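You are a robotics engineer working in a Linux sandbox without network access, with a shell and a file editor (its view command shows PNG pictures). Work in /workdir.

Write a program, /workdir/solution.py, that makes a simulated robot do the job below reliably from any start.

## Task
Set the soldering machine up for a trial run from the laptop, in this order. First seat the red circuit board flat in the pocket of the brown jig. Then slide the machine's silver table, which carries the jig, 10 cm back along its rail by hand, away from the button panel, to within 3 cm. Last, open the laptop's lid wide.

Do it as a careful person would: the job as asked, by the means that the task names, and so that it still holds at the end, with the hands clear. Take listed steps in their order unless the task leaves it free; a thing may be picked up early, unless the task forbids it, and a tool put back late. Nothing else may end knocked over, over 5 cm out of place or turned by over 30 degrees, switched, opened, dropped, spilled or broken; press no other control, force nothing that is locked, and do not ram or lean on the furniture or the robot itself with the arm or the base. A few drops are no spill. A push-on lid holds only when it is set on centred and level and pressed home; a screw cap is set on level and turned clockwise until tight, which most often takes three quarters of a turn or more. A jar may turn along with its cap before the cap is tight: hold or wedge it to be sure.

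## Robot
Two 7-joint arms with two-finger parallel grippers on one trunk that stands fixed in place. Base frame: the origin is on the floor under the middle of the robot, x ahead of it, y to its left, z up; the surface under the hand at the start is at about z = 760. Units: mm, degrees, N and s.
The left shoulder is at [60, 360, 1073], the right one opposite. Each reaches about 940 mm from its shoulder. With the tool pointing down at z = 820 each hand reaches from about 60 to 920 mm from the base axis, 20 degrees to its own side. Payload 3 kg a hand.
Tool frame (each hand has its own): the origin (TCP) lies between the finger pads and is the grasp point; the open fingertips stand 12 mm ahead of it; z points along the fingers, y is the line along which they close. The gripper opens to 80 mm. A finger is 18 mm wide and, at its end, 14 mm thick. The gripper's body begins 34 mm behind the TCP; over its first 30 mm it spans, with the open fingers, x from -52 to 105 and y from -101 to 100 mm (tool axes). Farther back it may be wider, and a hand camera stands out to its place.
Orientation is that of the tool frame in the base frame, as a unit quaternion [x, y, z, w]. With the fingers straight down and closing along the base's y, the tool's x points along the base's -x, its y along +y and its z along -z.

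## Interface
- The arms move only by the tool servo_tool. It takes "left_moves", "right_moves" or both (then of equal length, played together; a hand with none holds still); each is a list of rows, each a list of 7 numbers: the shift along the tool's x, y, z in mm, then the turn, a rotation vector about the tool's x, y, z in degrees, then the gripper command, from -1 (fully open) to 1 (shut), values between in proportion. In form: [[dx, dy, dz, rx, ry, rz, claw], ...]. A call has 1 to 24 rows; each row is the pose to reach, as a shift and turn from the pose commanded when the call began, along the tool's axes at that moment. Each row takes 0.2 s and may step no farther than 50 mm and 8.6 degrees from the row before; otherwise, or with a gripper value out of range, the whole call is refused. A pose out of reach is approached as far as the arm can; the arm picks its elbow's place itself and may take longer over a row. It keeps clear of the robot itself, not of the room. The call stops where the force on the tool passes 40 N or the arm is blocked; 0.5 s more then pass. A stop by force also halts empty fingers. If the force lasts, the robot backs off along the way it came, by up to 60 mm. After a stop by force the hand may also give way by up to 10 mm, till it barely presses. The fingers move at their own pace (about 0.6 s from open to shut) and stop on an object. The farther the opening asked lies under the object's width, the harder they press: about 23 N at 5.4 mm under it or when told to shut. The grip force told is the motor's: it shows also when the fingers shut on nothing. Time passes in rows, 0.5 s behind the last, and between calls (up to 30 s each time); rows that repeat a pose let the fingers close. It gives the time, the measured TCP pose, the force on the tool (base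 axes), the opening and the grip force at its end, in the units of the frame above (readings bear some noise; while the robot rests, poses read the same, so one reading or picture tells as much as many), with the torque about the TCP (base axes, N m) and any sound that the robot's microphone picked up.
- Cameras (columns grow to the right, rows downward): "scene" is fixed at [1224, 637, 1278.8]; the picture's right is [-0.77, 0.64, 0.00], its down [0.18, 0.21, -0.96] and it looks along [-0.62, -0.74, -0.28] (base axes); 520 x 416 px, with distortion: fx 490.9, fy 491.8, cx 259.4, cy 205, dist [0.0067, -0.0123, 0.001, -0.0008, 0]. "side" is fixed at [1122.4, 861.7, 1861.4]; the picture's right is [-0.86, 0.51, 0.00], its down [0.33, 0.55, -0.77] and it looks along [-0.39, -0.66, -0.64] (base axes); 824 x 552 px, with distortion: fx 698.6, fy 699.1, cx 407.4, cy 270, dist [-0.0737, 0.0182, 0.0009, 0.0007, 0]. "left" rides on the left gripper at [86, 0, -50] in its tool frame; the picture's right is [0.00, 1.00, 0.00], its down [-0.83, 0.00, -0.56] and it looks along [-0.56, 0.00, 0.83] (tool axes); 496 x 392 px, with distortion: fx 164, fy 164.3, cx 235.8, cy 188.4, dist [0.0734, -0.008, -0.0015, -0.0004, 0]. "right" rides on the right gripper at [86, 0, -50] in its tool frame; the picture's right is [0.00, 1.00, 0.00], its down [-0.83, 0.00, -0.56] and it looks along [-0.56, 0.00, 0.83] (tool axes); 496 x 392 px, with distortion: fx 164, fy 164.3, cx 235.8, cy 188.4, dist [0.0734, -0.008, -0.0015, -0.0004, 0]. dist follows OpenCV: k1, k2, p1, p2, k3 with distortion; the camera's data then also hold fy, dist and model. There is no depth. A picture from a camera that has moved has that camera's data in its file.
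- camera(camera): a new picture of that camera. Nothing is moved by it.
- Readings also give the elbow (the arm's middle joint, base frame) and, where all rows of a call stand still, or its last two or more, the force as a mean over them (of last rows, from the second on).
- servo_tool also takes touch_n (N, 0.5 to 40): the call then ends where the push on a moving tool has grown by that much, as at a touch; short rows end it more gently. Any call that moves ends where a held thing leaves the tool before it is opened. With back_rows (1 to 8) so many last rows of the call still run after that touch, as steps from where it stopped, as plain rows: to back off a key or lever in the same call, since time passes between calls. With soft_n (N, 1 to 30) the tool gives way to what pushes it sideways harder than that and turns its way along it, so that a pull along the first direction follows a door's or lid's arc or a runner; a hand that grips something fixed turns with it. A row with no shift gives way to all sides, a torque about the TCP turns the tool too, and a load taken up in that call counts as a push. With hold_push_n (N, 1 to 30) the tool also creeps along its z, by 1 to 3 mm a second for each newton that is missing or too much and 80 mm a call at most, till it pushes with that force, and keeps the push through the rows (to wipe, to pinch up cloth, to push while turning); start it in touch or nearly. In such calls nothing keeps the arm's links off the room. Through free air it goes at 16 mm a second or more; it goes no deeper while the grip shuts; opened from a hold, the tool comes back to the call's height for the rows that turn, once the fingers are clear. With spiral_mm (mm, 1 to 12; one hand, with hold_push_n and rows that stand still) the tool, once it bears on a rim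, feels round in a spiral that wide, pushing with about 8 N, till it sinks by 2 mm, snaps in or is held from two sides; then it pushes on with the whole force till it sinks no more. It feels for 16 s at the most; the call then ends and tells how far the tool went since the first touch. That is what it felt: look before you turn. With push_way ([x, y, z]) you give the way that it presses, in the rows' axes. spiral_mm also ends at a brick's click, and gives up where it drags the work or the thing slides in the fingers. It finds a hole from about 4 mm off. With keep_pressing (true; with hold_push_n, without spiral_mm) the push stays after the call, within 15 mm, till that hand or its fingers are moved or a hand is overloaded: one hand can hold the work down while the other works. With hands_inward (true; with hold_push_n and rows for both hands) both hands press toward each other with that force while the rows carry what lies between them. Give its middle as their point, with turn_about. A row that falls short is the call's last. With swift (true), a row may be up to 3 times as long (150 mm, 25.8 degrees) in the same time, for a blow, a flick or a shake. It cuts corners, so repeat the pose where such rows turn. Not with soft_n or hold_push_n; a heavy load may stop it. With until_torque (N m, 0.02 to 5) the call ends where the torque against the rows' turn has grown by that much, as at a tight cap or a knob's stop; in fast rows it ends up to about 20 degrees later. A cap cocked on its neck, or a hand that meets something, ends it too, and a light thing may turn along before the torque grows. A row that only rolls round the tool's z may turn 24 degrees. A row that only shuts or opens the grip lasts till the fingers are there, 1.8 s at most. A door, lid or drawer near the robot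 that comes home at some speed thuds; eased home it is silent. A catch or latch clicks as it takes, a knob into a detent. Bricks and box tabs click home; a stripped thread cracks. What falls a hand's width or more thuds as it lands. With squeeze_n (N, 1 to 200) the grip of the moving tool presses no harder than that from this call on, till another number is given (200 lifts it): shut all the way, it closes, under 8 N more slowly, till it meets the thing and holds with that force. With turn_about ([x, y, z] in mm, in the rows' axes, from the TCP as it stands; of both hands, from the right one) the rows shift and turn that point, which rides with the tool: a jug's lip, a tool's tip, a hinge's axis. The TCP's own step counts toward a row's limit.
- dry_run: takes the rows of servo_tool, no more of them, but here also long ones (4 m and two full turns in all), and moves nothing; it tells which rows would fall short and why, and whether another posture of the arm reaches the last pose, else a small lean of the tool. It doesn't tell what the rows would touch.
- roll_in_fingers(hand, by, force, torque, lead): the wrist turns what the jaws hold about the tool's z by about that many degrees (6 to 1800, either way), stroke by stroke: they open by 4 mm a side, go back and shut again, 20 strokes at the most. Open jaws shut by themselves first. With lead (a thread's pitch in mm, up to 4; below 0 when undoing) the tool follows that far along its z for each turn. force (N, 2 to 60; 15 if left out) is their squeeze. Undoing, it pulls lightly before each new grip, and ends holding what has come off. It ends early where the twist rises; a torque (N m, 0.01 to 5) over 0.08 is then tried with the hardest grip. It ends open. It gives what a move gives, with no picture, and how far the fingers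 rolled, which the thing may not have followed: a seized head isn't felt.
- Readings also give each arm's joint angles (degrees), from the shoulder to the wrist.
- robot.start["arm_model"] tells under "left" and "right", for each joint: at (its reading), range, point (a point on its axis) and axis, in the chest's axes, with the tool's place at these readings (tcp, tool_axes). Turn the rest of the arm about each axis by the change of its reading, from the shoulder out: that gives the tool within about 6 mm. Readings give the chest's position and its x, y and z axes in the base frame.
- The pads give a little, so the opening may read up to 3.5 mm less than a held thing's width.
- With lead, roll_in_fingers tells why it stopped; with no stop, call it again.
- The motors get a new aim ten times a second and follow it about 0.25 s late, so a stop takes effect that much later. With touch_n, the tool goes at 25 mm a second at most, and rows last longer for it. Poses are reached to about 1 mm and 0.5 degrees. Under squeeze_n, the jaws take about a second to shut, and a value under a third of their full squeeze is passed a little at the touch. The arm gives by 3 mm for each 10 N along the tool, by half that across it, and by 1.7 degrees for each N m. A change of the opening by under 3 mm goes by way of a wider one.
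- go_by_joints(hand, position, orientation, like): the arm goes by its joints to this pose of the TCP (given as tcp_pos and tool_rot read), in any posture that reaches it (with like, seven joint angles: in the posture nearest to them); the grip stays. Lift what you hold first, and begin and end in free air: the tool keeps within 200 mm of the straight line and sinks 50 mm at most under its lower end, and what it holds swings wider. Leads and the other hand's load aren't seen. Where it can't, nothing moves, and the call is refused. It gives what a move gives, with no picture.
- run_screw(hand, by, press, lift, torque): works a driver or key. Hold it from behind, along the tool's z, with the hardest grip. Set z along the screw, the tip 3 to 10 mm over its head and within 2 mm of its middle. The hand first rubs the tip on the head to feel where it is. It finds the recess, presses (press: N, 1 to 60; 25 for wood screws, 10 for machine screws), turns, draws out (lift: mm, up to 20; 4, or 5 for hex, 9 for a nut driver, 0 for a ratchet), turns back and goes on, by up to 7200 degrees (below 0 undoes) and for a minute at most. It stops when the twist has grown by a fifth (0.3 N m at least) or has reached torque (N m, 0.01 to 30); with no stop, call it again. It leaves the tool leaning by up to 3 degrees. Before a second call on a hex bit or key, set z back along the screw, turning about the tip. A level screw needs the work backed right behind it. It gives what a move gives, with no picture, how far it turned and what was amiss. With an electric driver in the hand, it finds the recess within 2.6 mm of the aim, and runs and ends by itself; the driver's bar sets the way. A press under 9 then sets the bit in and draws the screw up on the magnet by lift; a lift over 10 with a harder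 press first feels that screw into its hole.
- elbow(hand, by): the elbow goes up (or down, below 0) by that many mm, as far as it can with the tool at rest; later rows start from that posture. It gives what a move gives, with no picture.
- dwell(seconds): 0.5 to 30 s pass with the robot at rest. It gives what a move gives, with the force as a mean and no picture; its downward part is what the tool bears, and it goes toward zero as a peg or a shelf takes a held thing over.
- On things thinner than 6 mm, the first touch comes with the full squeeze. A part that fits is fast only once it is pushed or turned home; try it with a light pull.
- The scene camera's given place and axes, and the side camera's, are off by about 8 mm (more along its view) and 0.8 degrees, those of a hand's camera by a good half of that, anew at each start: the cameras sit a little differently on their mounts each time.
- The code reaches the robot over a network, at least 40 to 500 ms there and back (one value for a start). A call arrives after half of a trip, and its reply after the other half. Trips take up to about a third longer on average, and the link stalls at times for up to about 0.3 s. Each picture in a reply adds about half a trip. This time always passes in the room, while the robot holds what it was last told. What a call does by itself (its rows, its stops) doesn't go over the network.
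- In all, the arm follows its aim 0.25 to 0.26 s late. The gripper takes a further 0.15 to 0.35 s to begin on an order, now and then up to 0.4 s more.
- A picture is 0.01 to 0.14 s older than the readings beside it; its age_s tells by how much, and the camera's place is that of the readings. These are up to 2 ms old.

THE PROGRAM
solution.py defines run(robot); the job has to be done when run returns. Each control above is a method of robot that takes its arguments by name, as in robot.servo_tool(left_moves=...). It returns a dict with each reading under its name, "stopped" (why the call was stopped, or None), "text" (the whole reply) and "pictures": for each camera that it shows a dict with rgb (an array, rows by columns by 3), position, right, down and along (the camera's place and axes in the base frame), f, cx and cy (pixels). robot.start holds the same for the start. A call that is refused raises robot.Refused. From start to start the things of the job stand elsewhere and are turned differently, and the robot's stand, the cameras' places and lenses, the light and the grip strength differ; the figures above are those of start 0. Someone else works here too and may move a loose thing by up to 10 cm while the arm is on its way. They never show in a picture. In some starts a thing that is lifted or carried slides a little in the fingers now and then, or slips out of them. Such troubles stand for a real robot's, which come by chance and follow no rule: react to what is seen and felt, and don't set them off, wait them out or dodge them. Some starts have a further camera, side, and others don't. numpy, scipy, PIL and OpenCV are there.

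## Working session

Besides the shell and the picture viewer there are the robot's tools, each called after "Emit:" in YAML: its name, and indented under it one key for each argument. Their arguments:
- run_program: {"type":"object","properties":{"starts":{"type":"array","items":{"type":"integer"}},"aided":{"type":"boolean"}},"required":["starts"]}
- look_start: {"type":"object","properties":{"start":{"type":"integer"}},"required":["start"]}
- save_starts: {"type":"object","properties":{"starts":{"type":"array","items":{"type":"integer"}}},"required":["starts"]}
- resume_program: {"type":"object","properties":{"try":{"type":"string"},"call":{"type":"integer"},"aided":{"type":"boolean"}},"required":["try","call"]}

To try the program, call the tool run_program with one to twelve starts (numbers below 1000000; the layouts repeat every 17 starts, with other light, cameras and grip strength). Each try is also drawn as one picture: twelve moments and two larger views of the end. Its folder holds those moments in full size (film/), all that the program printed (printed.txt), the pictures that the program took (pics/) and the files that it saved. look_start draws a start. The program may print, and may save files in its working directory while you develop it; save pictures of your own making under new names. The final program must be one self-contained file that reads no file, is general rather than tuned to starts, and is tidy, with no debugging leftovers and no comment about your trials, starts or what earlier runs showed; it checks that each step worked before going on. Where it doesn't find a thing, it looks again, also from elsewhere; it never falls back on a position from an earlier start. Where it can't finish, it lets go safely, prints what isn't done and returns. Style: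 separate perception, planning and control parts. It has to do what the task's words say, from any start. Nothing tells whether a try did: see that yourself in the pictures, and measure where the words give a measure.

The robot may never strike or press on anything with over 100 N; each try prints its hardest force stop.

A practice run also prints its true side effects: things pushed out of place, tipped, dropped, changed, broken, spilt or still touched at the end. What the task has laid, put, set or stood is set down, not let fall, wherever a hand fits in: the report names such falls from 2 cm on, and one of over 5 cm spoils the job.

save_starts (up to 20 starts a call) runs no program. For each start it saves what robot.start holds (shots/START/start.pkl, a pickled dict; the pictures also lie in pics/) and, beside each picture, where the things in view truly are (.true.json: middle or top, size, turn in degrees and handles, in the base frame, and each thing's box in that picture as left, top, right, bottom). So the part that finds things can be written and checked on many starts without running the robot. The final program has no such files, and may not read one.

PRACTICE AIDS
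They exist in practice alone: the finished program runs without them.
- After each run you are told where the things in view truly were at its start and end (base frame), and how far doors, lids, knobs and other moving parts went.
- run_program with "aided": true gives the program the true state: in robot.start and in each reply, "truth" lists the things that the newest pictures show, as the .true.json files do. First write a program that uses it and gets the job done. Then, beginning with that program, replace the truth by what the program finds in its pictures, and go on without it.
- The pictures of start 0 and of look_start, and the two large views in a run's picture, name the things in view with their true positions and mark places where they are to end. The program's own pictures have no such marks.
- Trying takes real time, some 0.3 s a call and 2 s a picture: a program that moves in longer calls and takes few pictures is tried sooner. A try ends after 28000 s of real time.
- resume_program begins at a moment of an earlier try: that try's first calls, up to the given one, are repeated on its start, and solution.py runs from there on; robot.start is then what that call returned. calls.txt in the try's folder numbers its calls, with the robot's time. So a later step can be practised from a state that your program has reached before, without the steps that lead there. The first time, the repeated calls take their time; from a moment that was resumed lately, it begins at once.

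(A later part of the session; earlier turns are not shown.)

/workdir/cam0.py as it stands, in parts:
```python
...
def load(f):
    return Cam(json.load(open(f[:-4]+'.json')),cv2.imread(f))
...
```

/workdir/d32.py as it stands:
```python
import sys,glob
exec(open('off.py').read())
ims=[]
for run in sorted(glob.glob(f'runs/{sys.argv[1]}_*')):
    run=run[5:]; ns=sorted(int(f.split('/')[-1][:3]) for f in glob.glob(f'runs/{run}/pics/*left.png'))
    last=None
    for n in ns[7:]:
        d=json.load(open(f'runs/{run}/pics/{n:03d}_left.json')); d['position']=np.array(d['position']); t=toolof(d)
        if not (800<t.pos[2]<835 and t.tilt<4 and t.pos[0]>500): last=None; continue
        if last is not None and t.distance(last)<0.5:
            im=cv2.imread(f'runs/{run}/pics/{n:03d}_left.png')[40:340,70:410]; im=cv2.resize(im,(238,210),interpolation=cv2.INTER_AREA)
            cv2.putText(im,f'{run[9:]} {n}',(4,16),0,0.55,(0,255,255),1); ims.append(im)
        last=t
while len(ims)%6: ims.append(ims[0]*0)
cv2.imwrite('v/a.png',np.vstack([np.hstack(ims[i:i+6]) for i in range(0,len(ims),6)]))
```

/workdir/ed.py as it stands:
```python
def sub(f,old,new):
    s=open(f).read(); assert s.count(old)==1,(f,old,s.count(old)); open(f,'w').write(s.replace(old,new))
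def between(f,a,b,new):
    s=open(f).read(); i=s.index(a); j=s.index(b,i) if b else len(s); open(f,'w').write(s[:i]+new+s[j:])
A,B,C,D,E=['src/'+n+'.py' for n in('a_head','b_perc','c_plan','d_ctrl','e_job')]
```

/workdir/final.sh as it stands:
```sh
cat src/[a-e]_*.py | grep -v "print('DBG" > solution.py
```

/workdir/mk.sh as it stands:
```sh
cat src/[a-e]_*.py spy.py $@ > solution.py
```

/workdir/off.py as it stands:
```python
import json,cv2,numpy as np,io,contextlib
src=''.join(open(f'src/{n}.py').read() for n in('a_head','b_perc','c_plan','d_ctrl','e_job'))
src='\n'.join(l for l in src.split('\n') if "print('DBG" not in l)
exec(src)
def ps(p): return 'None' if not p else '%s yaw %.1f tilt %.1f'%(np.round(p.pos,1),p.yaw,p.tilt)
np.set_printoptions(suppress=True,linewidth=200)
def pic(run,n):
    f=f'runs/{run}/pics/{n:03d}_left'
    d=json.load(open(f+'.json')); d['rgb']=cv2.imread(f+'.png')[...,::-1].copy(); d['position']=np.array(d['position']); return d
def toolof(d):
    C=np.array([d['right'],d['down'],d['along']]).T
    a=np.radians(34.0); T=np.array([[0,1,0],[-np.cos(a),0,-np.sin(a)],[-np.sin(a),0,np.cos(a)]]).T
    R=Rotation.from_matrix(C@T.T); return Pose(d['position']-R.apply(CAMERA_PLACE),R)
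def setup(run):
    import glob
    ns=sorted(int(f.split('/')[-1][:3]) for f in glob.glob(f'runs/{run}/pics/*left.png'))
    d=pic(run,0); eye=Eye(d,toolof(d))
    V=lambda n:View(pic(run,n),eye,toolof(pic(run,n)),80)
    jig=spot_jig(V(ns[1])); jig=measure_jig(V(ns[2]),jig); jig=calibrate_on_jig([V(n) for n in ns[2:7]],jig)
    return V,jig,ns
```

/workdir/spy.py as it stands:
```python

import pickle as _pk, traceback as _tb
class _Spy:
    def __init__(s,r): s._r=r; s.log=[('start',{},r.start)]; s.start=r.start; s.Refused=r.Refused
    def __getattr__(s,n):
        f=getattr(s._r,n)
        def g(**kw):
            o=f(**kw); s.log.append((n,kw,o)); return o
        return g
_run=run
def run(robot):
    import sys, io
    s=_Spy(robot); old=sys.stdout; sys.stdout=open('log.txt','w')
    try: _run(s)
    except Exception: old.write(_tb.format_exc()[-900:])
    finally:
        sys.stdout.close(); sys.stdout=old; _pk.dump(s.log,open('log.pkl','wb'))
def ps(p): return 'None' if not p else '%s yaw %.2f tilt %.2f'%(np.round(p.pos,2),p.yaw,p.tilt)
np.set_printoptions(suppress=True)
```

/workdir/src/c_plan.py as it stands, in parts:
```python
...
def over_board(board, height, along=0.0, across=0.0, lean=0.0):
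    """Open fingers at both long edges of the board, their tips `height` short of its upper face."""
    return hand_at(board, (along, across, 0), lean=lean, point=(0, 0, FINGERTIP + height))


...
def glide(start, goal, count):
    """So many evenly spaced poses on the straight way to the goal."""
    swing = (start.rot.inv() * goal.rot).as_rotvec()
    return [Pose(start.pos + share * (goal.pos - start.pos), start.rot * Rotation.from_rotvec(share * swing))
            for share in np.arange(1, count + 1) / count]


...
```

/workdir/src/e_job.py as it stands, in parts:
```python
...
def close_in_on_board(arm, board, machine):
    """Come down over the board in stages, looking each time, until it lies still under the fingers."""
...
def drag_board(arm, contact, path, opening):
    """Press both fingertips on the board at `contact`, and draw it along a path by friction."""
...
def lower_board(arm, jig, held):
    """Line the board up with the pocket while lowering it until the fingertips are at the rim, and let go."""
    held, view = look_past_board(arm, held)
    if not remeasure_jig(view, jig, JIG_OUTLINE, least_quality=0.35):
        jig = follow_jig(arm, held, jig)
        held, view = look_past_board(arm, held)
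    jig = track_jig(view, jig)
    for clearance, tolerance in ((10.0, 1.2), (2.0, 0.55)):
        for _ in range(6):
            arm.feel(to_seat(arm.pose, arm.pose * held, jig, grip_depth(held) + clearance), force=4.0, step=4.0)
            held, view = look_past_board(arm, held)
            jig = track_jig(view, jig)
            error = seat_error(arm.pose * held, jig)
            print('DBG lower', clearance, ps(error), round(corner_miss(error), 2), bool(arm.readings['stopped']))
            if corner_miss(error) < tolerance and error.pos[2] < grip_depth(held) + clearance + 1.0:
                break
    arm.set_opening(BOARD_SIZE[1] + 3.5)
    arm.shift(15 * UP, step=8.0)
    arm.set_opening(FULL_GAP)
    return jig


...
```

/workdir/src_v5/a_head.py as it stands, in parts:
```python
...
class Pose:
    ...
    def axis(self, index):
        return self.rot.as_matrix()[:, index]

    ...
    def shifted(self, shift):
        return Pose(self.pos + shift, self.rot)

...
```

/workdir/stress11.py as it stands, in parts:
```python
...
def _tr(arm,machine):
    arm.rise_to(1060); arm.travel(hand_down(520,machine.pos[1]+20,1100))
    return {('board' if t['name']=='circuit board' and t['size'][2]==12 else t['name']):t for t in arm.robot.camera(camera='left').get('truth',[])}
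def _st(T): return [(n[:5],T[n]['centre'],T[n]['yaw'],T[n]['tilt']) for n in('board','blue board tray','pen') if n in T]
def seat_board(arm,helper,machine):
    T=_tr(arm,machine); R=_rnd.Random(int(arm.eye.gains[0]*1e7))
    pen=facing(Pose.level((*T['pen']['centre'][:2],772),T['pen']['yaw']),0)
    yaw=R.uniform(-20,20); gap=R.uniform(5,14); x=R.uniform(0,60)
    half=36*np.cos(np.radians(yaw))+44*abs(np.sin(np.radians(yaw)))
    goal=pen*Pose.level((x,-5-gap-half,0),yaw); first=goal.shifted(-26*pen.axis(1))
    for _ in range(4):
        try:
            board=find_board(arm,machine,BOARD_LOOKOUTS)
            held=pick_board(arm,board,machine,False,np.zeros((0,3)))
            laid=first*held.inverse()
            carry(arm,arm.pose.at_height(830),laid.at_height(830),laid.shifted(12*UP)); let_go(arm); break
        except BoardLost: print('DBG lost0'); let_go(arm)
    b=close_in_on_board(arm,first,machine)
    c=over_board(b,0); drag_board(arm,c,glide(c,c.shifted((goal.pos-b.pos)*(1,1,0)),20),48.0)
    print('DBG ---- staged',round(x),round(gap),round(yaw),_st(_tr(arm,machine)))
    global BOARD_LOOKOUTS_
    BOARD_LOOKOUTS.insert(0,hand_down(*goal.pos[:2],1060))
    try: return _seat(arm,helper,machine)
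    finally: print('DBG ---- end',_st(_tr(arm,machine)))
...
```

View /workdir/v/a.png

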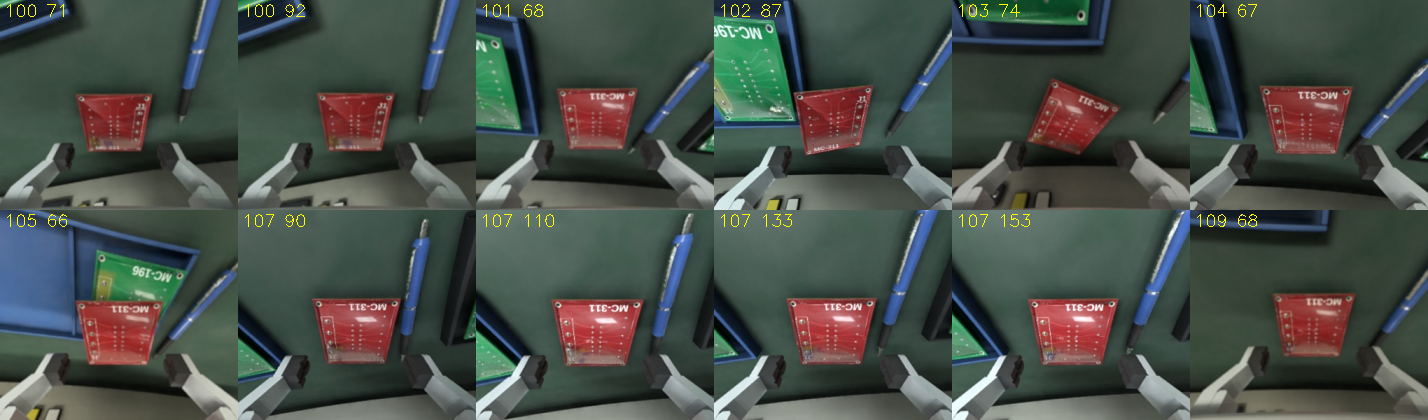

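```bash
cd /workdir && cat > d33.py <<'E'
import pickle,glob,numpy as np
np.set_printoptions(suppress=True,linewidth=200)
def red(o):
    T=[t for t in o.get('truth',[]) if t['name']=='circuit board' and abs(t['size'][2]-12)<0.1 and abs(t['centre'][2]-769)>0.5]
    return np.array(T[0]['centre']) if T else None
tot=st=0
for f in sorted(glob.glob('runs/0[34]*/log.pkl')):
    log=pickle.load(open(f,'rb'))
    for k,(n,kw,o) in enumerate(log):
        if n=='servo_tool' and kw.get('hold_push_n')==6.0 and len(kw.get('left_moves',[]))>5:
            tot+=1; s=bool(o['stopped']); st+=s
            b0=next((red(x[2]) for x in log[k::-1] if x[0]=='camera' and red(x[2]) is not None),None)
            b1=next((red(x[2]) for x in log[k:] if x[0]=='camera' and red(x[2]) is not None),None)
            if b0 is None or b1 is None: continue
            m=np.array(kw['left_moves']); 
            if f[5:8]>='043' : print(f[5:17],k,'asked',np.linalg.norm(m[-1,:2]-m[0,:2]).round(1),'turn',m[-1,5].round(),'board',np.linalg.norm((b1-b0)[:2]).round(1),b0,'gap',o['left_finger_gap'],'F',o['left_contact_force'],'STOP '+o['stopped'][11:18] if s else '')
print(tot,st)
E
python3 d33.py | tail -50
```

```text
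043_start104 230 asked 0.3 turn 1.0 board 1.4 [781. 170. 968.] gap 24.7 F [1.2, -2.1, 5.8] 
043_start107 182 asked 25.0 turn -11.0 board 23.7 [642. 147. 766.] gap 47.8 F [4.4, -2.0, 5.7] 
043_start107 206 asked 18.0 turn 0.0 board 12.8 [621. 158. 766.] gap 48.7 F [-3.6, -2.5, 7.9] 
043_start108 107 asked 25.0 turn -0.0 board 0.0 [675. 203. 798.] gap 48.0 F [3.1, 0.9, 8.5] 
043_start108 126 asked 25.0 turn 0.0 board 0.0 [675. 203. 798.] gap 48.0 F [4.6, -0.4, 5.8] 
043_start109 136 asked 25.0 turn 0.0 board 11.4 [640.  56. 765.] gap 47.9 F [0.0, -0.1, -0.1] 
043_start109 153 asked 25.0 turn 16.0 board 7.8 [629.  59. 765.] gap 48.2 F [3.2, -1.9, 4.3] 
043_start109 171 asked 25.0 turn 28.0 board 5.8 [624.  65. 765.] gap 48.4 F [2.0, -2.8, 6.8] 
043_start109 189 asked 25.0 turn 40.0 board 6.7 [619.  68. 765.] gap 48.2 F [2.7, -1.9, 4.9] 
043_start109 207 asked 25.0 turn 31.0 board 9.4 [613.  71. 765.] gap 48.4 F [2.1, -2.3, 5.8] 
043_start109 225 asked 25.0 turn 25.0 board 8.5 [605.  76. 765.] gap 48.5 F [3.2, -3.0, 5.7] 
045_start100 186 asked 18.0 turn -0.0 board 15.0 [421. -13. 772.] gap 48.2 F [0.1, 0.0, -0.6] 
045_start100 226 asked 18.0 turn 0.0 board 6.1 [422. -28. 765.] gap 48.7 F [-3.5, 4.1, 7.7] 
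045_start100 266 asked 18.0 turn -0.0 board 4.5 [421. -34. 765.] gap 48.0 F [-0.9, 0.4, 0.6] STOP row 12 
045_start100 306 asked 18.0 turn 0.0 board 6.1 [419. -38. 765.] gap 48.6 F [-0.2, 2.6, 4.1] 
045_start100 346 asked 18.0 turn -0.0 board 2.0 [420. -44. 765.] gap 48.3 F [-1.5, 1.8, 4.2] 
045_start100 385 asked 18.0 turn -0.0 board 2.2 [420. -46. 765.] gap 48.5 F [-2.7, 3.0, 5.8] 
045_start100 520 asked 18.0 turn 0.0 board 11.7 [480. 111. 766.] gap 47.8 F [-3.9, -0.2, 7.1] 
045_start100 566 asked 1.1 turn 0.0 board 1.4 [780. 271. 968.] gap 24.9 F [0.8, -1.1, 6.9] 
045_start102 270 asked 18.0 turn 0.0 board 19.0 [522. -35. 773.] gap 48.3 F [0.6, 1.3, 5.8] 
045_start105 97 asked 18.0 turn -0.0 board 6.0 [506.  86. 772.] gap 48.6 F [0.6, 3.5, 5.7] 
045_start105 152 asked 18.0 turn 0.0 board 9.2 [506.  80. 772.] gap 48.9 F [-2.0, 5.3, 7.3] 
045_start105 207 asked 18.0 turn 0.0 board 7.1 [508.  71. 772.] gap 48.7 F [0.4, 4.3, 5.8] 
045_start105 262 asked 18.0 turn -0.0 board 6.1 [509.  64. 772.] gap 48.7 F [-0.9, 3.9, 6.2] 
045_start105 317 asked 18.0 turn 0.0 board 6.1 [510.  58. 772.] gap 48.8 F [-0.5, 5.1, 8.9] 
045_start105 372 asked 18.0 turn -0.0 board 6.1 [511.  52. 772.] gap 48.7 F [0.2, 3.1, 6.2] 
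045_start105 427 asked 18.0 turn -0.0 board 6.3 [512.  46. 772.] gap 48.6 F [-0.5, 4.7, 6.3] 
045_start105 482 asked 18.0 turn 0.0 board 7.3 [514.  40. 772.] gap 49.2 F [-1.9, 5.7, 6.7] 
045_start105 537 asked 18.0 turn 0.0 board 7.6 [516.  33. 772.] gap 48.7 F [-0.2, 4.5, 4.9] 
045_start105 592 asked 18.0 turn -0.0 board 9.2 [519.  26. 772.] gap 48.9 F [0.1, 4.4, 5.4] 
045_start105 647 asked 18.0 turn -0.0 board 7.3 [521.  17. 772.] gap 48.7 F [-0.4, 4.4, 6.2] 
045_start105 702 asked 18.0 turn -0.0 board 9.0 [523.  10. 772.] gap 48.7 F [-0.7, 5.1, 5.8] 
045_start105 757 asked 18.0 turn 0.0 board 13.2 [523.   1. 772.] gap 47.8 F [0.3, -0.1, 0.1] 
045_start110 144 asked 18.0 turn 0.0 board 11.3 [400. -48. 771.] gap 48.3 F [2.0, 2.3, 8.0] 
045_start110 185 asked 18.0 turn 0.0 board 4.2 [392. -56. 765.] gap 47.9 F [1.9, 0.3, 5.2] 
045_start111 134 asked 18.0 turn 0.0 board 8.1 [412.  30. 771.] gap 48.2 F [-0.4, 2.3, 6.3] 
046_start111 179 asked 0.2 turn -0.0 board 1.0 [781. 320. 968.] gap 24.5 F [2.0, -0.7, 5.2] 
048_start100 46 asked 25.9 turn 0.0 board 5.1 [596. 283. 766.] gap 48.6 F [0.0, -3.2, 6.2] 
048_start101 42 asked 25.8 turn 0.0 board 23.5 [559. 231. 768.] gap 47.5 F [-1.3, -2.6, 5.8] 
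048_start102 60 asked 24.7 turn 0.0 board 6.1 [582. 285. 773.] gap 48.3 F [0.1, -0.9, 1.8] 
048_start103 42 asked 21.3 turn 0.0 board 12.4 [557. 181. 774.] gap 47.9 F [-0.6, -2.0, 5.1] 
048_start103 91 asked 0.4 turn 0.0 board 1.0 [782. 170. 968.] gap 25.1 F [0.0, 0.9, 0.6] STOP row 19 
048_start104 42 asked 27.1 turn -0.0 board 24.1 [561. 179. 768.] gap 47.8 F [0.9, -3.8, 4.9] 
048_start104 87 asked 0.4 turn -0.0 board 2.2 [781. 170. 968.] gap 25.2 F [1.3, -0.2, 5.2] 
048_start105 42 asked 27.9 turn 0.0 board 20.0 [566. 330. 780.] gap 48.9 F [0.0, -5.8, 6.3] 
048_start107 60 asked 26.6 turn -0.0 board 23.4 [550. 195. 766.] gap 48.3 F [-0.4, -2.2, 4.6] 
048_start107 77 asked 18.0 turn 0.0 board 9.2 [558. 217. 766.] gap 48.2 F [-0.1, 3.9, 5.1] 
048_start107 114 asked 18.0 turn 0.0 board 9.1 [576. 211. 766.] gap 47.1 F [1.1, 3.5, 5.9] 
048_start109 42 asked 26.8 turn -0.0 board 4.5 [566. 181. 766.] gap 48.0 F [-0.2, -0.3, 0.5] STOP row 14 
58 3
```

```bash
cd /workdir && python3 - <<'E'
from ed import *
sub('stress11.py','''    b=close_in_on_board(arm,first,machine)
    c=over_board(b,0); drag_board(arm,c,glide(c,c.shifted((goal.pos-b.pos)*(1,1,0)),20),48.0)
''','''    b=first
    for _ in range(6):
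        b=close_in_on_board(arm,b,machine)
        if (goal.pos-b.pos)@pen.axis(1)<4: break
        c=over_board(b,0); drag_board(arm,c,glide(c,c.shifted((goal.pos-b.pos)*(1,1,0)),20),48.0)
''')
sub('stress11.py','yaw=R.uniform(-20,20); gap=R.uniform(5,14); x=R.uniform(0,60)','yaw=R.uniform(-9,9); gap=R.uniform(1,6); x=R.uniform(0,55)')
sub('stress11.py',"t['size'][2]==12 else","abs(t['centre'][2]-769)>0.5 else")
E
sh mk.sh stress11.py && python3 -c "import solution" && echo ok
```

```text
ok
```

Emit:
run_program:
  starts: [100,103,104,106,109,110]
  aided: true

```text
start 100: the program ran to its end; ended at 215 s after 154 calls; force stops 0; side effects: none; picture: runs/049_start100/film.png
truly, at the start (base frame, mm): circuit board middle [240.0, 25.0, 766.0], turned 89.0 degrees; jig pocket top [780.0, 270.0, 960.0], turned -90.0 degrees; sliding table middle [853.0, 250.0, 929.0], slid to -0.0 (shut 0.0, open 380.0); laptop lid middle [802.0, -265.0, 791.0], turned to -0.0 degrees (shut 0.0, open 135.0); board jig middle [780.0, 270.0, 956.0], turned -90.0 degrees; blue in button middle [694.0, 237.0, 844.0], slid to -0.0 (shut 0.0, open 3.0); green cycle button middle [694.0, 212.0, 844.0], slid to -0.0 (shut 0.0, open 3.0); white out button middle [694.0, 237.0, 812.0], slid to -0.0 (shut 0.0, open 3.0); yellow reset button middle [694.0, 211.0, 812.0], slid to -0.0 (shut 0.0, open 3.0); circuit board middle [435.0, 242.0, 769.0], turned -91.0 degrees; pen middle [550.0, 370.0, 765.0], turned -8.0 degrees; soldering station switch middle [689.0, 613.0, 964.0], turned to -12.0 degrees (shut -12.0, open 12.0)
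truly, at the end (base frame, mm): circuit board middle [780.0, 270.0, 966.0], turned 90.0 degrees; jig pocket top [780.0, 270.0, 960.0], turned -90.0 degrees; sliding table middle [853.0, 250.0, 929.0], slid to 0.0 (shut 0.0, open 380.0); laptop lid middle [802.0, -265.0, 791.0], turned to -0.0 degrees (shut 0.0, open 135.0); board jig middle [780.0, 270.0, 956.0], turned -90.0 degrees; blue in button middle [694.0, 237.0, 844.0], slid to -0.0 (shut 0.0, open 3.0); green cycle button middle [694.0, 212.0, 844.0], slid to -0.0 (shut 0.0, open 3.0); white out button middle [694.0, 237.0, 812.0], slid to -0.0 (shut 0.0, open 3.0); yellow reset button middle [694.0, 211.0, 812.0], slid to -0.0 (shut 0.0, open 3.0); circuit board middle [435.0, 242.0, 769.0], turned -91.0 degrees; pen middle [550.0, 370.0, 765.0], turned -8.0 degrees; soldering station switch middle [689.0, 613.0, 964.0], turned to -12.0 degrees (shut -12.0, open 12.0); blue board tray middle [435.0, 150.0, 766.0], turned -90.0 degrees; tester lid middle [361.0, -460.0, 843.0], turned to -0.0 degrees (shut 0.0, open 105.0); circuit board middle [440.0, 518.0, 769.0], turned -90.0 degrees
truly, parts that move: sliding table slides from 0 (shut) to 380 (open) mm: -0 at the start, -0 to -0 on the way, 0 at the end; laptop lid turns from 0 (shut) to 135 (open) degrees: -0 at the start, -0 to -0 on the way, -0 at the end; blue in button slides from 0 (shut) to 3 (open) mm: -0 at the start, -0 to -0 on the way, -0 at the end; green cycle button slides from 0 (shut) to 3 (open) mm: -0 at the start, -0 to -0 on the way, -0 at the end; white out button slides from 0 (shut) to 3 (open) mm: -0 at the start, -0 to -0 on the way, -0 at the end; yellow reset button slides from 0 (shut) to 3 (open) mm: -0 at the start,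 -0 to -0 on the way, -0 at the end; soldering station switch turns from -12 (shut) to 12 (open) degrees: -12 at the start, -12 to -12 on the way, -12 at the end; tester lid turns from 0 (shut) to 105 (open) degrees: -0 at the start, -0 to -0 on the way, -0 at the end

start 103: the program ran to its end; ended at 162 s after 110 calls; force stops 0; side effects: none; picture: runs/049_start103/film.png
truly, at the start (base frame, mm): circuit board middle [371.0, 11.0, 766.0], turned -168.0 degrees; jig pocket top [780.0, 170.0, 960.0], turned -90.0 degrees; sliding table middle [853.0, 150.0, 929.0], slid to -0.0 (shut 0.0, open 380.0); laptop lid middle [802.0, -365.0, 791.0], turned to -0.0 degrees (shut 0.0, open 135.0); board jig middle [780.0, 170.0, 956.0], turned -90.0 degrees; blue in button middle [695.0, 137.0, 844.0], slid to -0.0 (shut 0.0, open 3.0); green cycle button middle [695.0, 112.0, 844.0], slid to -0.0 (shut 0.0, open 3.0); circuit board middle [484.0, 142.0, 769.0], turned -91.0 degrees; table power switch middle [695.0, -73.0, 816.0], turned to 12.0 degrees (shut -12.0, open 12.0); red emergency stop middle [681.0, -102.0, 822.0], slid to 0.0 (shut 0.0, open 6.0); pen middle [550.0, 270.0, 765.0], turned -8.0 degrees; blue board tray middle [484.0, 50.0, 766.0], turned -90.0 degrees; soldering station switch middle [689.0, 513.0, 964.0], turned to -12.0 degrees (shut -12.0, open 12.0)
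truly, at the end (base frame, mm): circuit board middle [780.0, 170.0, 966.0], turned -90.0 degrees; jig pocket top [780.0, 170.0, 960.0], turned -90.0 degrees; sliding table middle [853.0, 150.0, 929.0], slid to 0.0 (shut 0.0, open 380.0); laptop lid middle [802.0, -365.0, 791.0], turned to -0.0 degrees (shut 0.0, open 135.0); board jig middle [780.0, 170.0, 956.0], turned -90.0 degrees; blue in button middle [695.0, 137.0, 844.0], slid to -0.0 (shut 0.0, open 3.0); green cycle button middle [695.0, 112.0, 844.0], slid to -0.0 (shut 0.0, open 3.0); white out button middle [695.0, 137.0, 812.0], slid to -0.0 (shut 0.0, open 3.0); circuit board middle [484.0, 141.0, 769.0], turned -90.0 degrees; yellow reset button middle [695.0, 111.0, 812.0], slid to -0.0 (shut 0.0, open 3.0); pen middle [550.0, 270.0, 765.0], turned -8.0 degrees; soldering station switch middle [689.0, 513.0, 964.0], turned to -12.0 degrees (shut -12.0, open 12.0); blue board tray middle [484.0, 50.0, 766.0], turned -90.0 degrees; tester lid middle [360.0, -560.0, 843.0], turned to -0.0 degrees (shut 0.0, open 105.0); circuit board middle [489.0, 418.0, 769.0], turned -90.0 degrees
truly, parts that move: sliding table slides from 0 (shut) to 380 (open) mm: -0 at the start, -0 to -0 on the way, 0 at the end; laptop lid turns from 0 (shut) to 135 (open) degrees: -0 at the start, -0 to -0 on the way, -0 at the end; blue in button slides from 0 (shut) to 3 (open) mm: -0 at the start, -0 to -0 on the way, -0 at the end; green cycle button slides from 0 (shut) to 3 (open) mm: -0 at the start, -0 to -0 on the way, -0 at the end; table power switch turns from -12 (shut) to 12 (open) degrees: 12 at the start, 12 to 12 on the way, 12 at the end; red emergency stop slides from 0 (shut) to 6 (open) mm: 0 at the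 start, 0 to 0 on the way, 0 at the end; soldering station switch turns from -12 (shut) to 12 (open) degrees: -12 at the start, -12 to -12 on the way, -12 at the end; tester lid turns from 0 (shut) to 105 (open) degrees: -0 at the start, -0 to -0 on the way, -0 at the end

start 104: the program ran to its end; ended at 366 s after 249 calls; force stops 1, the hardest at 40 N; side effects: none; picture: runs/049_start104/film.png
truly, at the start (base frame, mm): circuit board middle [294.0, 24.0, 766.0], turned 165.0 degrees; jig pocket top [780.0, 170.0, 960.0], turned -90.0 degrees; sliding table middle [853.0, 150.0, 929.0], slid to -0.0 (shut 0.0, open 380.0); laptop lid middle [802.0, -365.0, 791.0], turned to -0.0 degrees (shut 0.0, open 135.0); board jig middle [780.0, 170.0, 956.0], turned -90.0 degrees; blue in button middle [694.0, 137.0, 844.0], slid to -0.0 (shut 0.0, open 3.0); green cycle button middle [694.0, 112.0, 844.0], slid to -0.0 (shut 0.0, open 3.0); white out button middle [694.0, 137.0, 812.0], slid to -0.0 (shut 0.0, open 3.0); yellow reset button middle [694.0, 111.0, 812.0], slid to -0.0 (shut 0.0, open 3.0)
truly, at the end (base frame, mm): circuit board middle [780.0, 170.0, 966.0], turned -90.0 degrees; jig pocket top [780.0, 170.0, 960.0], turned -90.0 degrees; sliding table middle [853.0, 150.0, 929.0], slid to 0.0 (shut 0.0, open 380.0); laptop lid middle [802.0, -365.0, 791.0], turned to -0.0 degrees (shut 0.0, open 135.0); board jig middle [780.0, 170.0, 956.0], turned -90.0 degrees; blue in button middle [694.0, 137.0, 844.0], slid to -0.0 (shut 0.0, open 3.0); green cycle button middle [694.0, 112.0, 844.0], slid to -0.0 (shut 0.0, open 3.0); white out button middle [694.0, 137.0, 812.0], slid to -0.0 (shut 0.0, open 3.0);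 yellow reset button middle [694.0, 111.0, 812.0], slid to -0.0 (shut 0.0, open 3.0); circuit board middle [535.0, 90.0, 769.0], turned -91.0 degrees; pen middle [550.0, 270.0, 765.0], turned -8.0 degrees; soldering station switch middle [689.0, 513.0, 964.0], turned to -12.0 degrees (shut -12.0, open 12.0); circuit board middle [540.0, 369.0, 769.0], turned -90.0 degrees; blue board tray middle [535.0, -3.0, 766.0], turned -90.0 degrees; tester lid middle [361.0, -560.0, 843.0], turned to -0.0 degrees (shut 0.0, open 105.0)
truly, parts that move: sliding table slides from 0 (shut) to 380 (open) mm: -0 at the start, -0 to -0 on the way, 0 at the end; laptop lid turns from 0 (shut) to 135 (open) degrees: -0 at the start, -0 to -0 on the way, -0 at the end; blue in button slides from 0 (shut) to 3 (open) mm: -0 at the start, -0 to -0 on the way, -0 at the end; green cycle button slides from 0 (shut) to 3 (open) mm: -0 at the start, -0 to -0 on the way, -0 at the end; white out button slides from 0 (shut) to 3 (open) mm: -0 at the start, -0 to -0 on the way, -0 at the end; yellow reset button slides from 0 (shut) to 3 (open) mm: -0 at the start, -0 to -0 on the way, -0 at the end; tester lid turns from 0 (shut) to 105 (open) degrees: -0 at the start, -0 to -0 on the way, -0 at the end; soldering station switch turns from -12 (shut) to 12 (open) degrees: -12 at the start, -12 to -12 on the way, -12 at the end

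start 106: the program ran to its end; ended at 182 s after 135 calls; force stops 0; side effects: none; picture: runs/049_start106/film.png
truly, at the start (base frame, mm): circuit board middle [420.0, -52.0, 766.0], turned 176.0 degrees; jig pocket top [780.0, 320.0, 960.0], turned -90.0 degrees; sliding table middle [854.0, 300.0, 929.0], slid to -0.0 (shut 0.0, open 380.0); laptop lid middle [802.0, -215.0, 791.0], turned to -0.0 degrees (shut 0.0, open 135.0); rubber stamp middle [515.0, -250.0, 794.0], turned -85.0 degrees; board jig middle [780.0, 320.0, 956.0], turned -90.0 degrees; tester lid middle [360.0, -410.0, 843.0], turned to -0.0 degrees (shut 0.0, open 105.0); ink pad middle [535.0, -355.0, 766.0], turned -88.0 degrees; job card middle [530.0, -110.0, 761.0], turned -93.0 degrees; green cycle button middle [695.0, 262.0, 844.0], slid to -0.0 (shut 0.0, open 3.0)
truly, at the end (base frame, mm): circuit board middle [780.0, 320.0, 966.0], turned -90.0 degrees; jig pocket top [780.0, 320.0, 960.0], turned -90.0 degrees; sliding table middle [854.0, 300.0, 929.0], slid to 0.0 (shut 0.0, open 380.0); laptop lid middle [802.0, -215.0, 791.0], turned to -0.0 degrees (shut 0.0, open 135.0); board jig middle [780.0, 320.0, 956.0], turned -90.0 degrees; blue in button middle [695.0, 287.0, 844.0], slid to -0.0 (shut 0.0, open 3.0); green cycle button middle [695.0, 262.0, 844.0], slid to -0.0 (shut 0.0, open 3.0); white out button middle [695.0, 287.0, 812.0], slid to -0.0 (shut 0.0, open 3.0); yellow reset button middle [695.0, 261.0, 812.0], slid to -0.0 (shut 0.0, open 3.0); pen middle [550.0, 420.0, 765.0], turned -8.0 degrees; circuit board middle [535.0, 228.0, 769.0], turned -91.0 degrees; soldering station switch middle [689.0, 663.0, 964.0], turned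 to -12.0 degrees (shut -12.0, open 12.0); circuit board middle [540.0, 504.0, 769.0], turned -90.0 degrees; tester lid middle [360.0, -410.0, 843.0], turned to -0.0 degrees (shut 0.0, open 105.0); blue board tray middle [535.0, 136.0, 766.0], turned -90.0 degrees
truly, parts that move: sliding table slides from 0 (shut) to 380 (open) mm: -0 at the start, -0 to -0 on the way, 0 at the end; laptop lid turns from 0 (shut) to 135 (open) degrees: -0 at the start, -0 to -0 on the way, -0 at the end; tester lid turns from 0 (shut) to 105 (open) degrees: -0 at the start, -0 to -0 on the way, -0 at the end; green cycle button slides from 0 (shut) to 3 (open) mm: -0 at the start, -0 to -0 on the way, -0 at the end; test button slides from 0 (shut) to 3 (open) mm: -0 at the start, -0 to -0 on the way, -0 at the end; blue in button slides from 0 (shut) to 3 (open) mm: -0 at the start, -0 to -0 on the way, -0 at the end; yellow reset button slides from 0 (shut) to 3 (open) mm: -0 at the start, -0 to -0 on the way, -0 at the end; white out button slides from 0 (shut) to 3 (open) mm: -0 at the start, -0 to -0 on the way, -0 at the end

start 109: the program ran to its end; ended at 233 s after 151 calls; force stops 0; side effects: none; picture: runs/049_start109/film.png
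truly, at the start (base frame, mm): circuit board middle [273.0, 86.0, 766.0], turned -102.0 degrees; jig pocket top [780.0, 170.0, 960.0], turned -90.0 degrees; sliding table middle [853.0, 150.0, 929.0], slid to -0.0 (shut 0.0, open 380.0); laptop lid middle [802.0, -365.0, 791.0], turned to -0.0 degrees (shut 0.0, open 135.0); board jig middle [780.0, 170.0, 956.0], turned -90.0 degrees; blue in button middle [694.0, 137.0, 844.0], slid to -0.0 (shut 0.0, open 3.0); green cycle button middle [694.0, 112.0, 844.0], slid to -0.0 (shut 0.0, open 3.0); yellow reset button middle [694.0, 111.0, 812.0], slid to -0.0 (shut 0.0, open 3.0); circuit board middle [424.0, 142.0, 769.0], turned -91.0 degrees; pen middle [550.0, 270.0, 765.0], turned -8.0 degrees; table power switch middle [695.0, -73.0, 816.0], turned to 12.0 degrees (shut -12.0, open 12.0); red emergency stop middle [681.0, -102.0, 822.0], slid to 0.0 (shut 0.0, open 6.0); blue board tray middle [424.0, 50.0, 766.0], turned -90.0 degrees
truly, at the end (base frame, mm): circuit board middle [780.0, 170.0, 966.0], turned -90.0 degrees; jig pocket top [780.0, 170.0, 960.0], turned -90.0 degrees; sliding table middle [853.0, 150.0, 929.0], slid to 0.0 (shut 0.0, open 380.0); laptop lid middle [802.0, -365.0, 791.0], turned to -0.0 degrees (shut 0.0, open 135.0); board jig middle [780.0, 170.0, 956.0], turned -90.0 degrees; blue in button middle [694.0, 137.0, 844.0], slid to -0.0 (shut 0.0, open 3.0); green cycle button middle [694.0, 112.0, 844.0], slid to -0.0 (shut 0.0, open 3.0); white out button middle [694.0, 137.0, 812.0], slid to -0.0 (shut 0.0, open 3.0); yellow reset button middle [694.0, 111.0, 812.0], slid to -0.0 (shut 0.0, open 3.0); pen middle [550.0, 270.0, 765.0], turned -8.0 degrees; circuit board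 middle [424.0, 142.0, 769.0], turned -91.0 degrees; soldering station switch middle [689.0, 513.0, 964.0], turned to -12.0 degrees (shut -12.0, open 12.0); blue board tray middle [424.0, 50.0, 766.0], turned -90.0 degrees; tester lid middle [361.0, -560.0, 843.0], turned to -0.0 degrees (shut 0.0, open 105.0)
truly, parts that move: sliding table slides from 0 (shut) to 380 (open) mm: -0 at the start, -0 to -0 on the way, 0 at the end; laptop lid turns from 0 (shut) to 135 (open) degrees: -0 at the start, -0 to -0 on the way, -0 at the end; blue in button slides from 0 (shut) to 3 (open) mm: -0 at the start, -0 to -0 on the way, -0 at the end; green cycle button slides from 0 (shut) to 3 (open) mm: -0 at the start, -0 to -0 on the way, -0 at the end; yellow reset button slides from 0 (shut) to 3 (open) mm: -0 at the start, -0 to -0 on the way, -0 at the end; table power switch turns from -12 (shut) to 12 (open) degrees: 12 at the start, 12 to 12 on the way, 12 at the end; red emergency stop slides from 0 (shut) to 6 (open) mm: 0 at the start, 0 to 0 on the way, 0 at the end; tester lid turns from 0 (shut) to 105 (open) degrees: -0 at the start, -0 to -0 on the way, -0 at the end

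start 110: the program ran to its end; ended at 140 s after 96 calls; force stops 0; side effects: none; picture: runs/049_start110/film.png
truly, at the start (base frame, mm): circuit board middle [263.0, 71.0, 766.0], turned 147.0 degrees; jig pocket top [780.0, 220.0, 960.0], turned -90.0 degrees; sliding table middle [854.0, 200.0, 929.0], slid to -0.0 (shut 0.0, open 380.0); laptop lid middle [802.0, -315.0, 791.0], turned to -0.0 degrees (shut 0.0, open 135.0); board jig middle [780.0, 220.0, 956.0], turned -90.0 degrees; red emergency stop middle [681.0, -52.0, 822.0], slid to 0.0 (shut 0.0, open 6.0); rubber stamp middle [515.0, -350.0, 794.0], turned -85.0 degrees; green cycle button middle [695.0, 162.0, 844.0], slid to -0.0 (shut 0.0, open 3.0); blue in button middle [695.0, 187.0, 844.0], slid to -0.0 (shut 0.0, open 3.0)
truly, at the end (base frame, mm): circuit board middle [780.0, 220.0, 966.0], turned -90.0 degrees; jig pocket top [780.0, 220.0, 960.0], turned -90.0 degrees; sliding table middle [854.0, 200.0, 929.0], slid to 0.0 (shut 0.0, open 380.0); laptop lid middle [802.0, -315.0, 791.0], turned to -0.0 degrees (shut 0.0, open 135.0); board jig middle [780.0, 220.0, 956.0], turned -90.0 degrees; blue in button middle [695.0, 187.0, 844.0], slid to -0.0 (shut 0.0, open 3.0); green cycle button middle [695.0, 162.0, 844.0], slid to -0.0 (shut 0.0, open 3.0); white out button middle [695.0, 187.0, 812.0], slid to -0.0 (shut 0.0, open 3.0); circuit board middle [479.0, 192.0, 769.0], turned -91.0 degrees; yellow reset button middle [695.0, 161.0, 812.0], slid to -0.0 (shut 0.0, open 3.0); pen middle [550.0, 320.0, 765.0], turned -8.0 degrees; soldering station switch middle [689.0, 563.0, 964.0], turned to -12.0 degrees (shut -12.0, open 12.0); blue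 board tray middle [479.0, 100.0, 766.0], turned -90.0 degrees; tester lid middle [360.0, -510.0, 843.0], turned to -0.0 degrees (shut 0.0, open 105.0); circuit board middle [484.0, 468.0, 769.0], turned -90.0 degrees
truly, parts that move: sliding table slides from 0 (shut) to 380 (open) mm: -0 at the start, -0 to -0 on the way, 0 at the end; laptop lid turns from 0 (shut) to 135 (open) degrees: -0 at the start, -0 to -0 on the way, -0 at the end; red emergency stop slides from 0 (shut) to 6 (open) mm: 0 at the start, 0 to 0 on the way, 0 at the end; green cycle button slides from 0 (shut) to 3 (open) mm: -0 at the start, -0 to -0 on the way, -0 at the end; blue in button slides from 0 (shut) to 3 (open) mm: -0 at the start, -0 to -0 on the way, -0 at the end; tester lid turns from 0 (shut) to 105 (open) degrees: -0 at the start, -0 to -0 on the way, -0 at the end; white out button slides from 0 (shut) to 3 (open) mm: -0 at the start, -0 to -0 on the way, -0 at the end; yellow reset button slides from 0 (shut) to 3 (open) mm: -0 at the start, -0 to -0 on the way, -0 at the end
```

```bash
cd /workdir && for s in 100 103 104 106 109 110; do echo == $s; grep "staged\|clutter\|--- end\|lost0" runs/049_start$s/log.txt | sed 's/DBG clutter ([-0-9]*, [-0-9.]*, [-0-9.]*)//' | cut -c1-100 | tr '\n' ' '; echo; done; python3 d33.py | grep ^049 | cut -c1-140; python3 d32.py 049
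```

```text
== 100
DBG ---- staged 52 2 -3 [('board', [596.0, 309.0, 766.0], 76.0, 0), ('blue ', [435.0, 150.0, 766.0],  78 DBG ---- end [('board', [780.0, 270.0, 966.0], 90.0, 0), ('blue ', [435.0, 150.0, 766.0], -90.0, 0), 
== 103
DBG ---- staged 18 4 -9 [('board', [561.0, 212.0, 772.0], -109.0, 12), ('blue ', [484.0, 50.0, 766.0 DBG ---- end [('board', [780.0, 170.0, 966.0], -90.0, 0), ('blue ', [484.0, 50.0, 766.0], -90.0, 0), 
== 104
DBG lost0 DBG lost0 DBG lost0 DBG ---- staged 20 3 8 [('board', [565.0, 216.0, 766.0], -92.0, 0), ('blue ', [535.0, -3.0, 766.0],   407  343  407  407  360  223  269  144  79  144  144  101  46  51 DBG ---- end [('board', [780.0, 170.0, 966.0], -90.0, 0), ('blue ', [535.0, -3.0, 766.0], -90.0, 0), 
== 106
DBG ---- staged 3 6 3 [('board', [546.0, 368.0, 766.0], -97.0, 0), ('blue ', [535.0, 136.0, 766.0],   387  186  387  387  353  54  307  104  52  104  104  56 DBG ---- end [('board', [780.0, 320.0, 966.0], -90.0, 0), ('blue ', [535.0, 136.0, 766.0], -90.0, 0) 
== 109
DBG ---- staged 26 5 4 [('board', [569.0, 216.0, 766.0], -97.0, 0), ('blue ', [424.0, 50.0, 766.0],   351  137  351  351  437  36  404  183  75  183  183  228  32  203  26 DBG ---- end [('board', [780.0, 170.0, 966.0], -90.0, 0), ('blue ', [424.0, 50.0, 766.0], -90.0, 0), 
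== 110
DBG ---- staged 31 6 -3 [('board', [578.0, 262.0, 766.0], -113.0, 0), ('blue ', [479.0, 100.0, 766.0  170  399  170  170 DBG ---- end [('board', [780.0, 220.0, 966.0], -90.0, 0), ('blue ', [479.0, 100.0, 766.0], -90.0, 0) 
049_start100 42 asked 26.7 turn -0.0 board 4.5 [591. 291. 766.] gap 48.4 F [-1.1, -3.2, 4.8] 
049_start100 62 asked 114.6 turn 0.0 board 76.1 [578. 204. 766.] gap 48.6 F [-1.6, -3.6, 6.3] 
049_start100 75 asked 39.0 turn -0.0 board 7.1 [591. 279. 766.] gap 48.6 F [-0.2, -4.1, 6.1] 
049_start100 87 asked 32.0 turn -0.0 board 4.1 [592. 286. 766.] gap 48.5 F [-0.6, -4.0, 5.6] 
049_start100 99 asked 27.1 turn -0.0 board 12.0 [593. 290. 766.] gap 48.4 F [-1.7, -1.8, 5.0] 
049_start100 111 asked 15.8 turn 0.0 board 7.3 [594. 302. 766.] gap 47.9 F [-0.2, -3.0, 5.4] 
049_start103 42 asked 23.9 turn 0.0 board 6.3 [554. 192. 774.] gap 48.0 F [-0.5, -0.8, 4.0] 
049_start103 54 asked 18.0 turn 0.0 board 14.9 [556. 198. 773.] gap 47.6 F [-3.1, -1.3, 6.2] 
049_start104 108 asked 18.0 turn 0.0 board 3.0 [560. 191. 766.] gap 48.0 F [0.0, -0.8, 1.0] STOP row 14 
049_start104 151 asked 26.4 turn -0.0 board 17.5 [559. 192. 766.] gap 48.7 F [-1.7, -3.1, 5.4] 
049_start104 163 asked 9.0 turn -0.0 board 5.1 [563. 209. 766.] gap 48.4 F [-0.8, -2.7, 6.0] 
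049_start104 173 asked 4.5 turn -0.0 board 2.2 [564. 214. 766.] gap 48.3 F [-0.6, -2.4, 4.6] 
049_start104 194 asked 18.0 turn 0.0 board 6.1 [565. 216. 766.] gap 48.1 F [-0.4, 4.2, 7.0] 
049_start104 211 asked 18.0 turn -0.0 board 5.1 [566. 210. 766.] gap 48.1 F [-1.1, 3.4, 8.3] 
049_start106 43 asked 27.1 turn -0.0 board 16.0 [544. 344. 766.] gap 48.8 F [-0.5, -4.0, 6.1] 
049_start106 55 asked 11.4 turn 0.0 board 5.0 [545. 360. 766.] gap 48.6 F [-2.2, -4.1, 7.7] 
049_start106 65 asked 6.3 turn 0.0 board 3.2 [545. 365. 766.] gap 48.7 F [-2.0, -3.8, 5.6] 
049_start106 86 asked 18.0 turn -0.0 board 8.1 [546. 368. 766.] gap 47.5 F [-0.5, 3.3, 7.4] 
049_start109 42 asked 25.9 turn -0.0 board 16.5 [565. 193. 766.] gap 48.3 F [-1.7, -3.1, 5.4] 
049_start109 54 asked 9.3 turn 0.0 board 3.0 [569. 209. 766.] gap 48.5 F [-1.0, -4.9, 6.5] 
049_start109 64 asked 6.0 turn -0.0 board 4.0 [569. 212. 766.] gap 48.3 F [-2.3, -1.8, 7.1] 
049_start109 85 asked 18.0 turn -0.0 board 6.1 [569. 216. 766.] gap 48.4 F [-0.5, 5.4, 8.2] 
049_start109 102 asked 18.0 turn 0.0 board 4.1 [570. 210. 766.] gap 48.6 F [0.5, 3.1, 5.2] 
049_start110 42 asked 26.3 turn -0.0 board 22.5 [570. 241. 768.] gap 48.8 F [-0.1, -2.7, 5.6] 
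```

View /workdir/v/a.png

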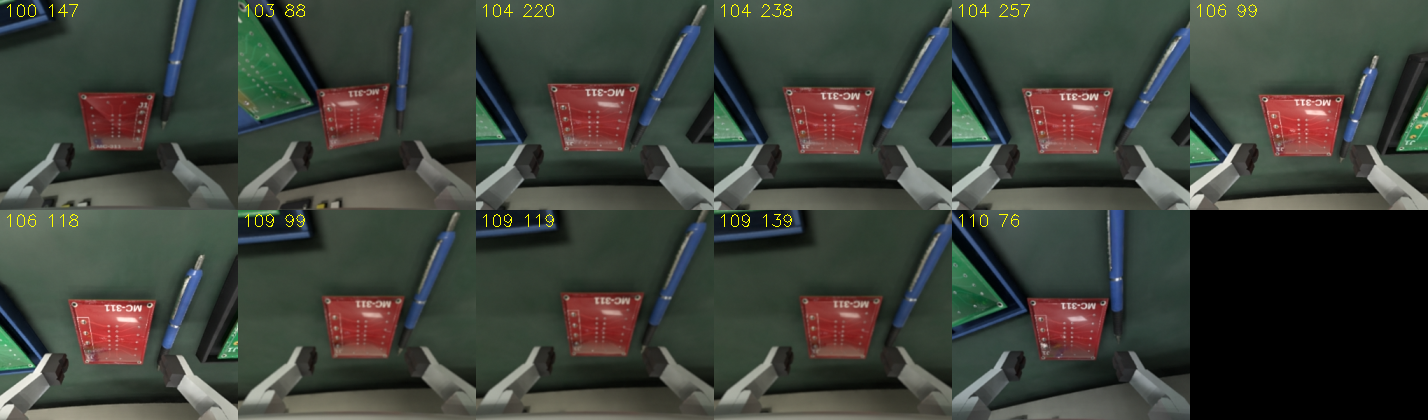

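```bash
cd /workdir && sh final.sh && cp solution.py final_v6.py && rm -rf src_v6 && cp -r src src_v6 && python3 -c "import solution" && grep -c DBG solution.py; awk 'length>120' solution.py | wc -l; wc -l solution.py; diff final_v5.py solution.py
```

```text
0
0
1278 solution.py
202a203,208
> def wider_than(mask, width):
>     """The parts of a mask that a disc of this width fits into."""
>     disc = cv2.getStructuringElement(cv2.MORPH_ELLIPSE, (width, width))
>     return cv2.morphologyEx(np.uint8(mask), cv2.MORPH_OPEN, disc) > 0
> 
> 
429a436,454
> def clutter_beside(view, board):
>     """Thin things, such as a pen, beside the long edges of a board that lies flat on the green bench.
> 
>     Gives a point in the board's frame for each square millimetre that they cover.
>     """
>     if board.tilt > 4.0 or board.pos[2] > BENCH_Z + BOARD_HEIGHT + 4.0:
>         return np.zeros((0, 3))
>     span = np.arange(-90.0, 91.0)
>     grid = np.stack(np.meshgrid(span, span, BENCH_Z + 5.0 - board.pos[2]), -1)[:, :, 0]
>     pixels = view.project(board.at(grid.reshape(-1, 3))).reshape(*grid.shape[:2], 2)
>     over_red, over_blue, clear = (view.sample(image, pixels)
>                                   for image in (view.excess(1, 0), view.excess(1, 2), view.clear))
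>     outside, seen = np.abs(grid[..., :2]) > np.array(BOARD_SIZE) / 2 + 5.0, clear > 0.99
>     green = over_red + over_blue
>     bare = seen & (green > 0.3 * np.median(green[outside.any(-1)])) & (over_blue > -0.1)
>     covered = outside.any(-1) & ~bare
>     return grid[wider_than(covered & seen & ~wider_than(covered, 17), 5) & outside[..., 1]]
> 
> 
488a514,515
> CLUTTER_AREA = 20
> SIDESTEP = 18.0
598a626,631
> def under_fingers(clutter, along):
>     """The points of the clutter that the fingers of a grip would come down on, or too near to."""
>     room = (FINGER_WIDTH / 2 + 12.0, BOARD_SIZE[1] / 2 + FINGER_PLAY + FINGER_THICKNESS + 4.0)
>     return clutter[(np.abs(clutter[:, :2] - (along, 0.0)) < room).all(1)]
> 
> 
624c657,663
<     return -18.0 * np.sign(side) * board.levelled().axis(1), 0.0
---
>     return -SIDESTEP * np.sign(side) * board.levelled().axis(1), 0.0
> 
> 
> def off_the_clutter(board, clutter):
>     """The same for a board with clutter where the fingers would go: away from its nearest point."""
>     way = board.rot.apply(min(clutter, key=np.linalg.norm)) * (1, 1, 0)
>     return -SIDESTEP * way / np.linalg.norm(way), 0.0
915c954
< def reach_round_board(arm, board, machine, wrong_way_up):
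---
> def reach_round_board(arm, board, machine, wrong_way_up, clutter):
918c957
<     If the panel, or a thing under one finger, bars every grip, the board is dragged away from it.
---
>     If the panel, or a thing seen or felt under a finger, bars every grip, the board is dragged away from it.
924a964,966
>         if len(under_fingers(clutter, grip[0])) > CLUTTER_AREA:
>             shift, turn = off_the_clutter(board, clutter)
>             continue
951c993
< def pick_board(arm, board, machine, wrong_way_up):
---
> def pick_board(arm, board, machine, wrong_way_up, clutter):
953c995
<     board = reach_round_board(arm, board, machine, wrong_way_up)
---
>     board = reach_round_board(arm, board, machine, wrong_way_up, clutter)
1055c1097,1098
<         wrong_way_up = is_wrong_way_up(arm.look(), board)
---
>         view = arm.look()
>         wrong_way_up = is_wrong_way_up(view, board)
1058c1101
<             held = pick_board(arm, board, machine, wrong_way_up)
---
>             held = pick_board(arm, board, machine, wrong_way_up, clutter_beside(view, board))
```

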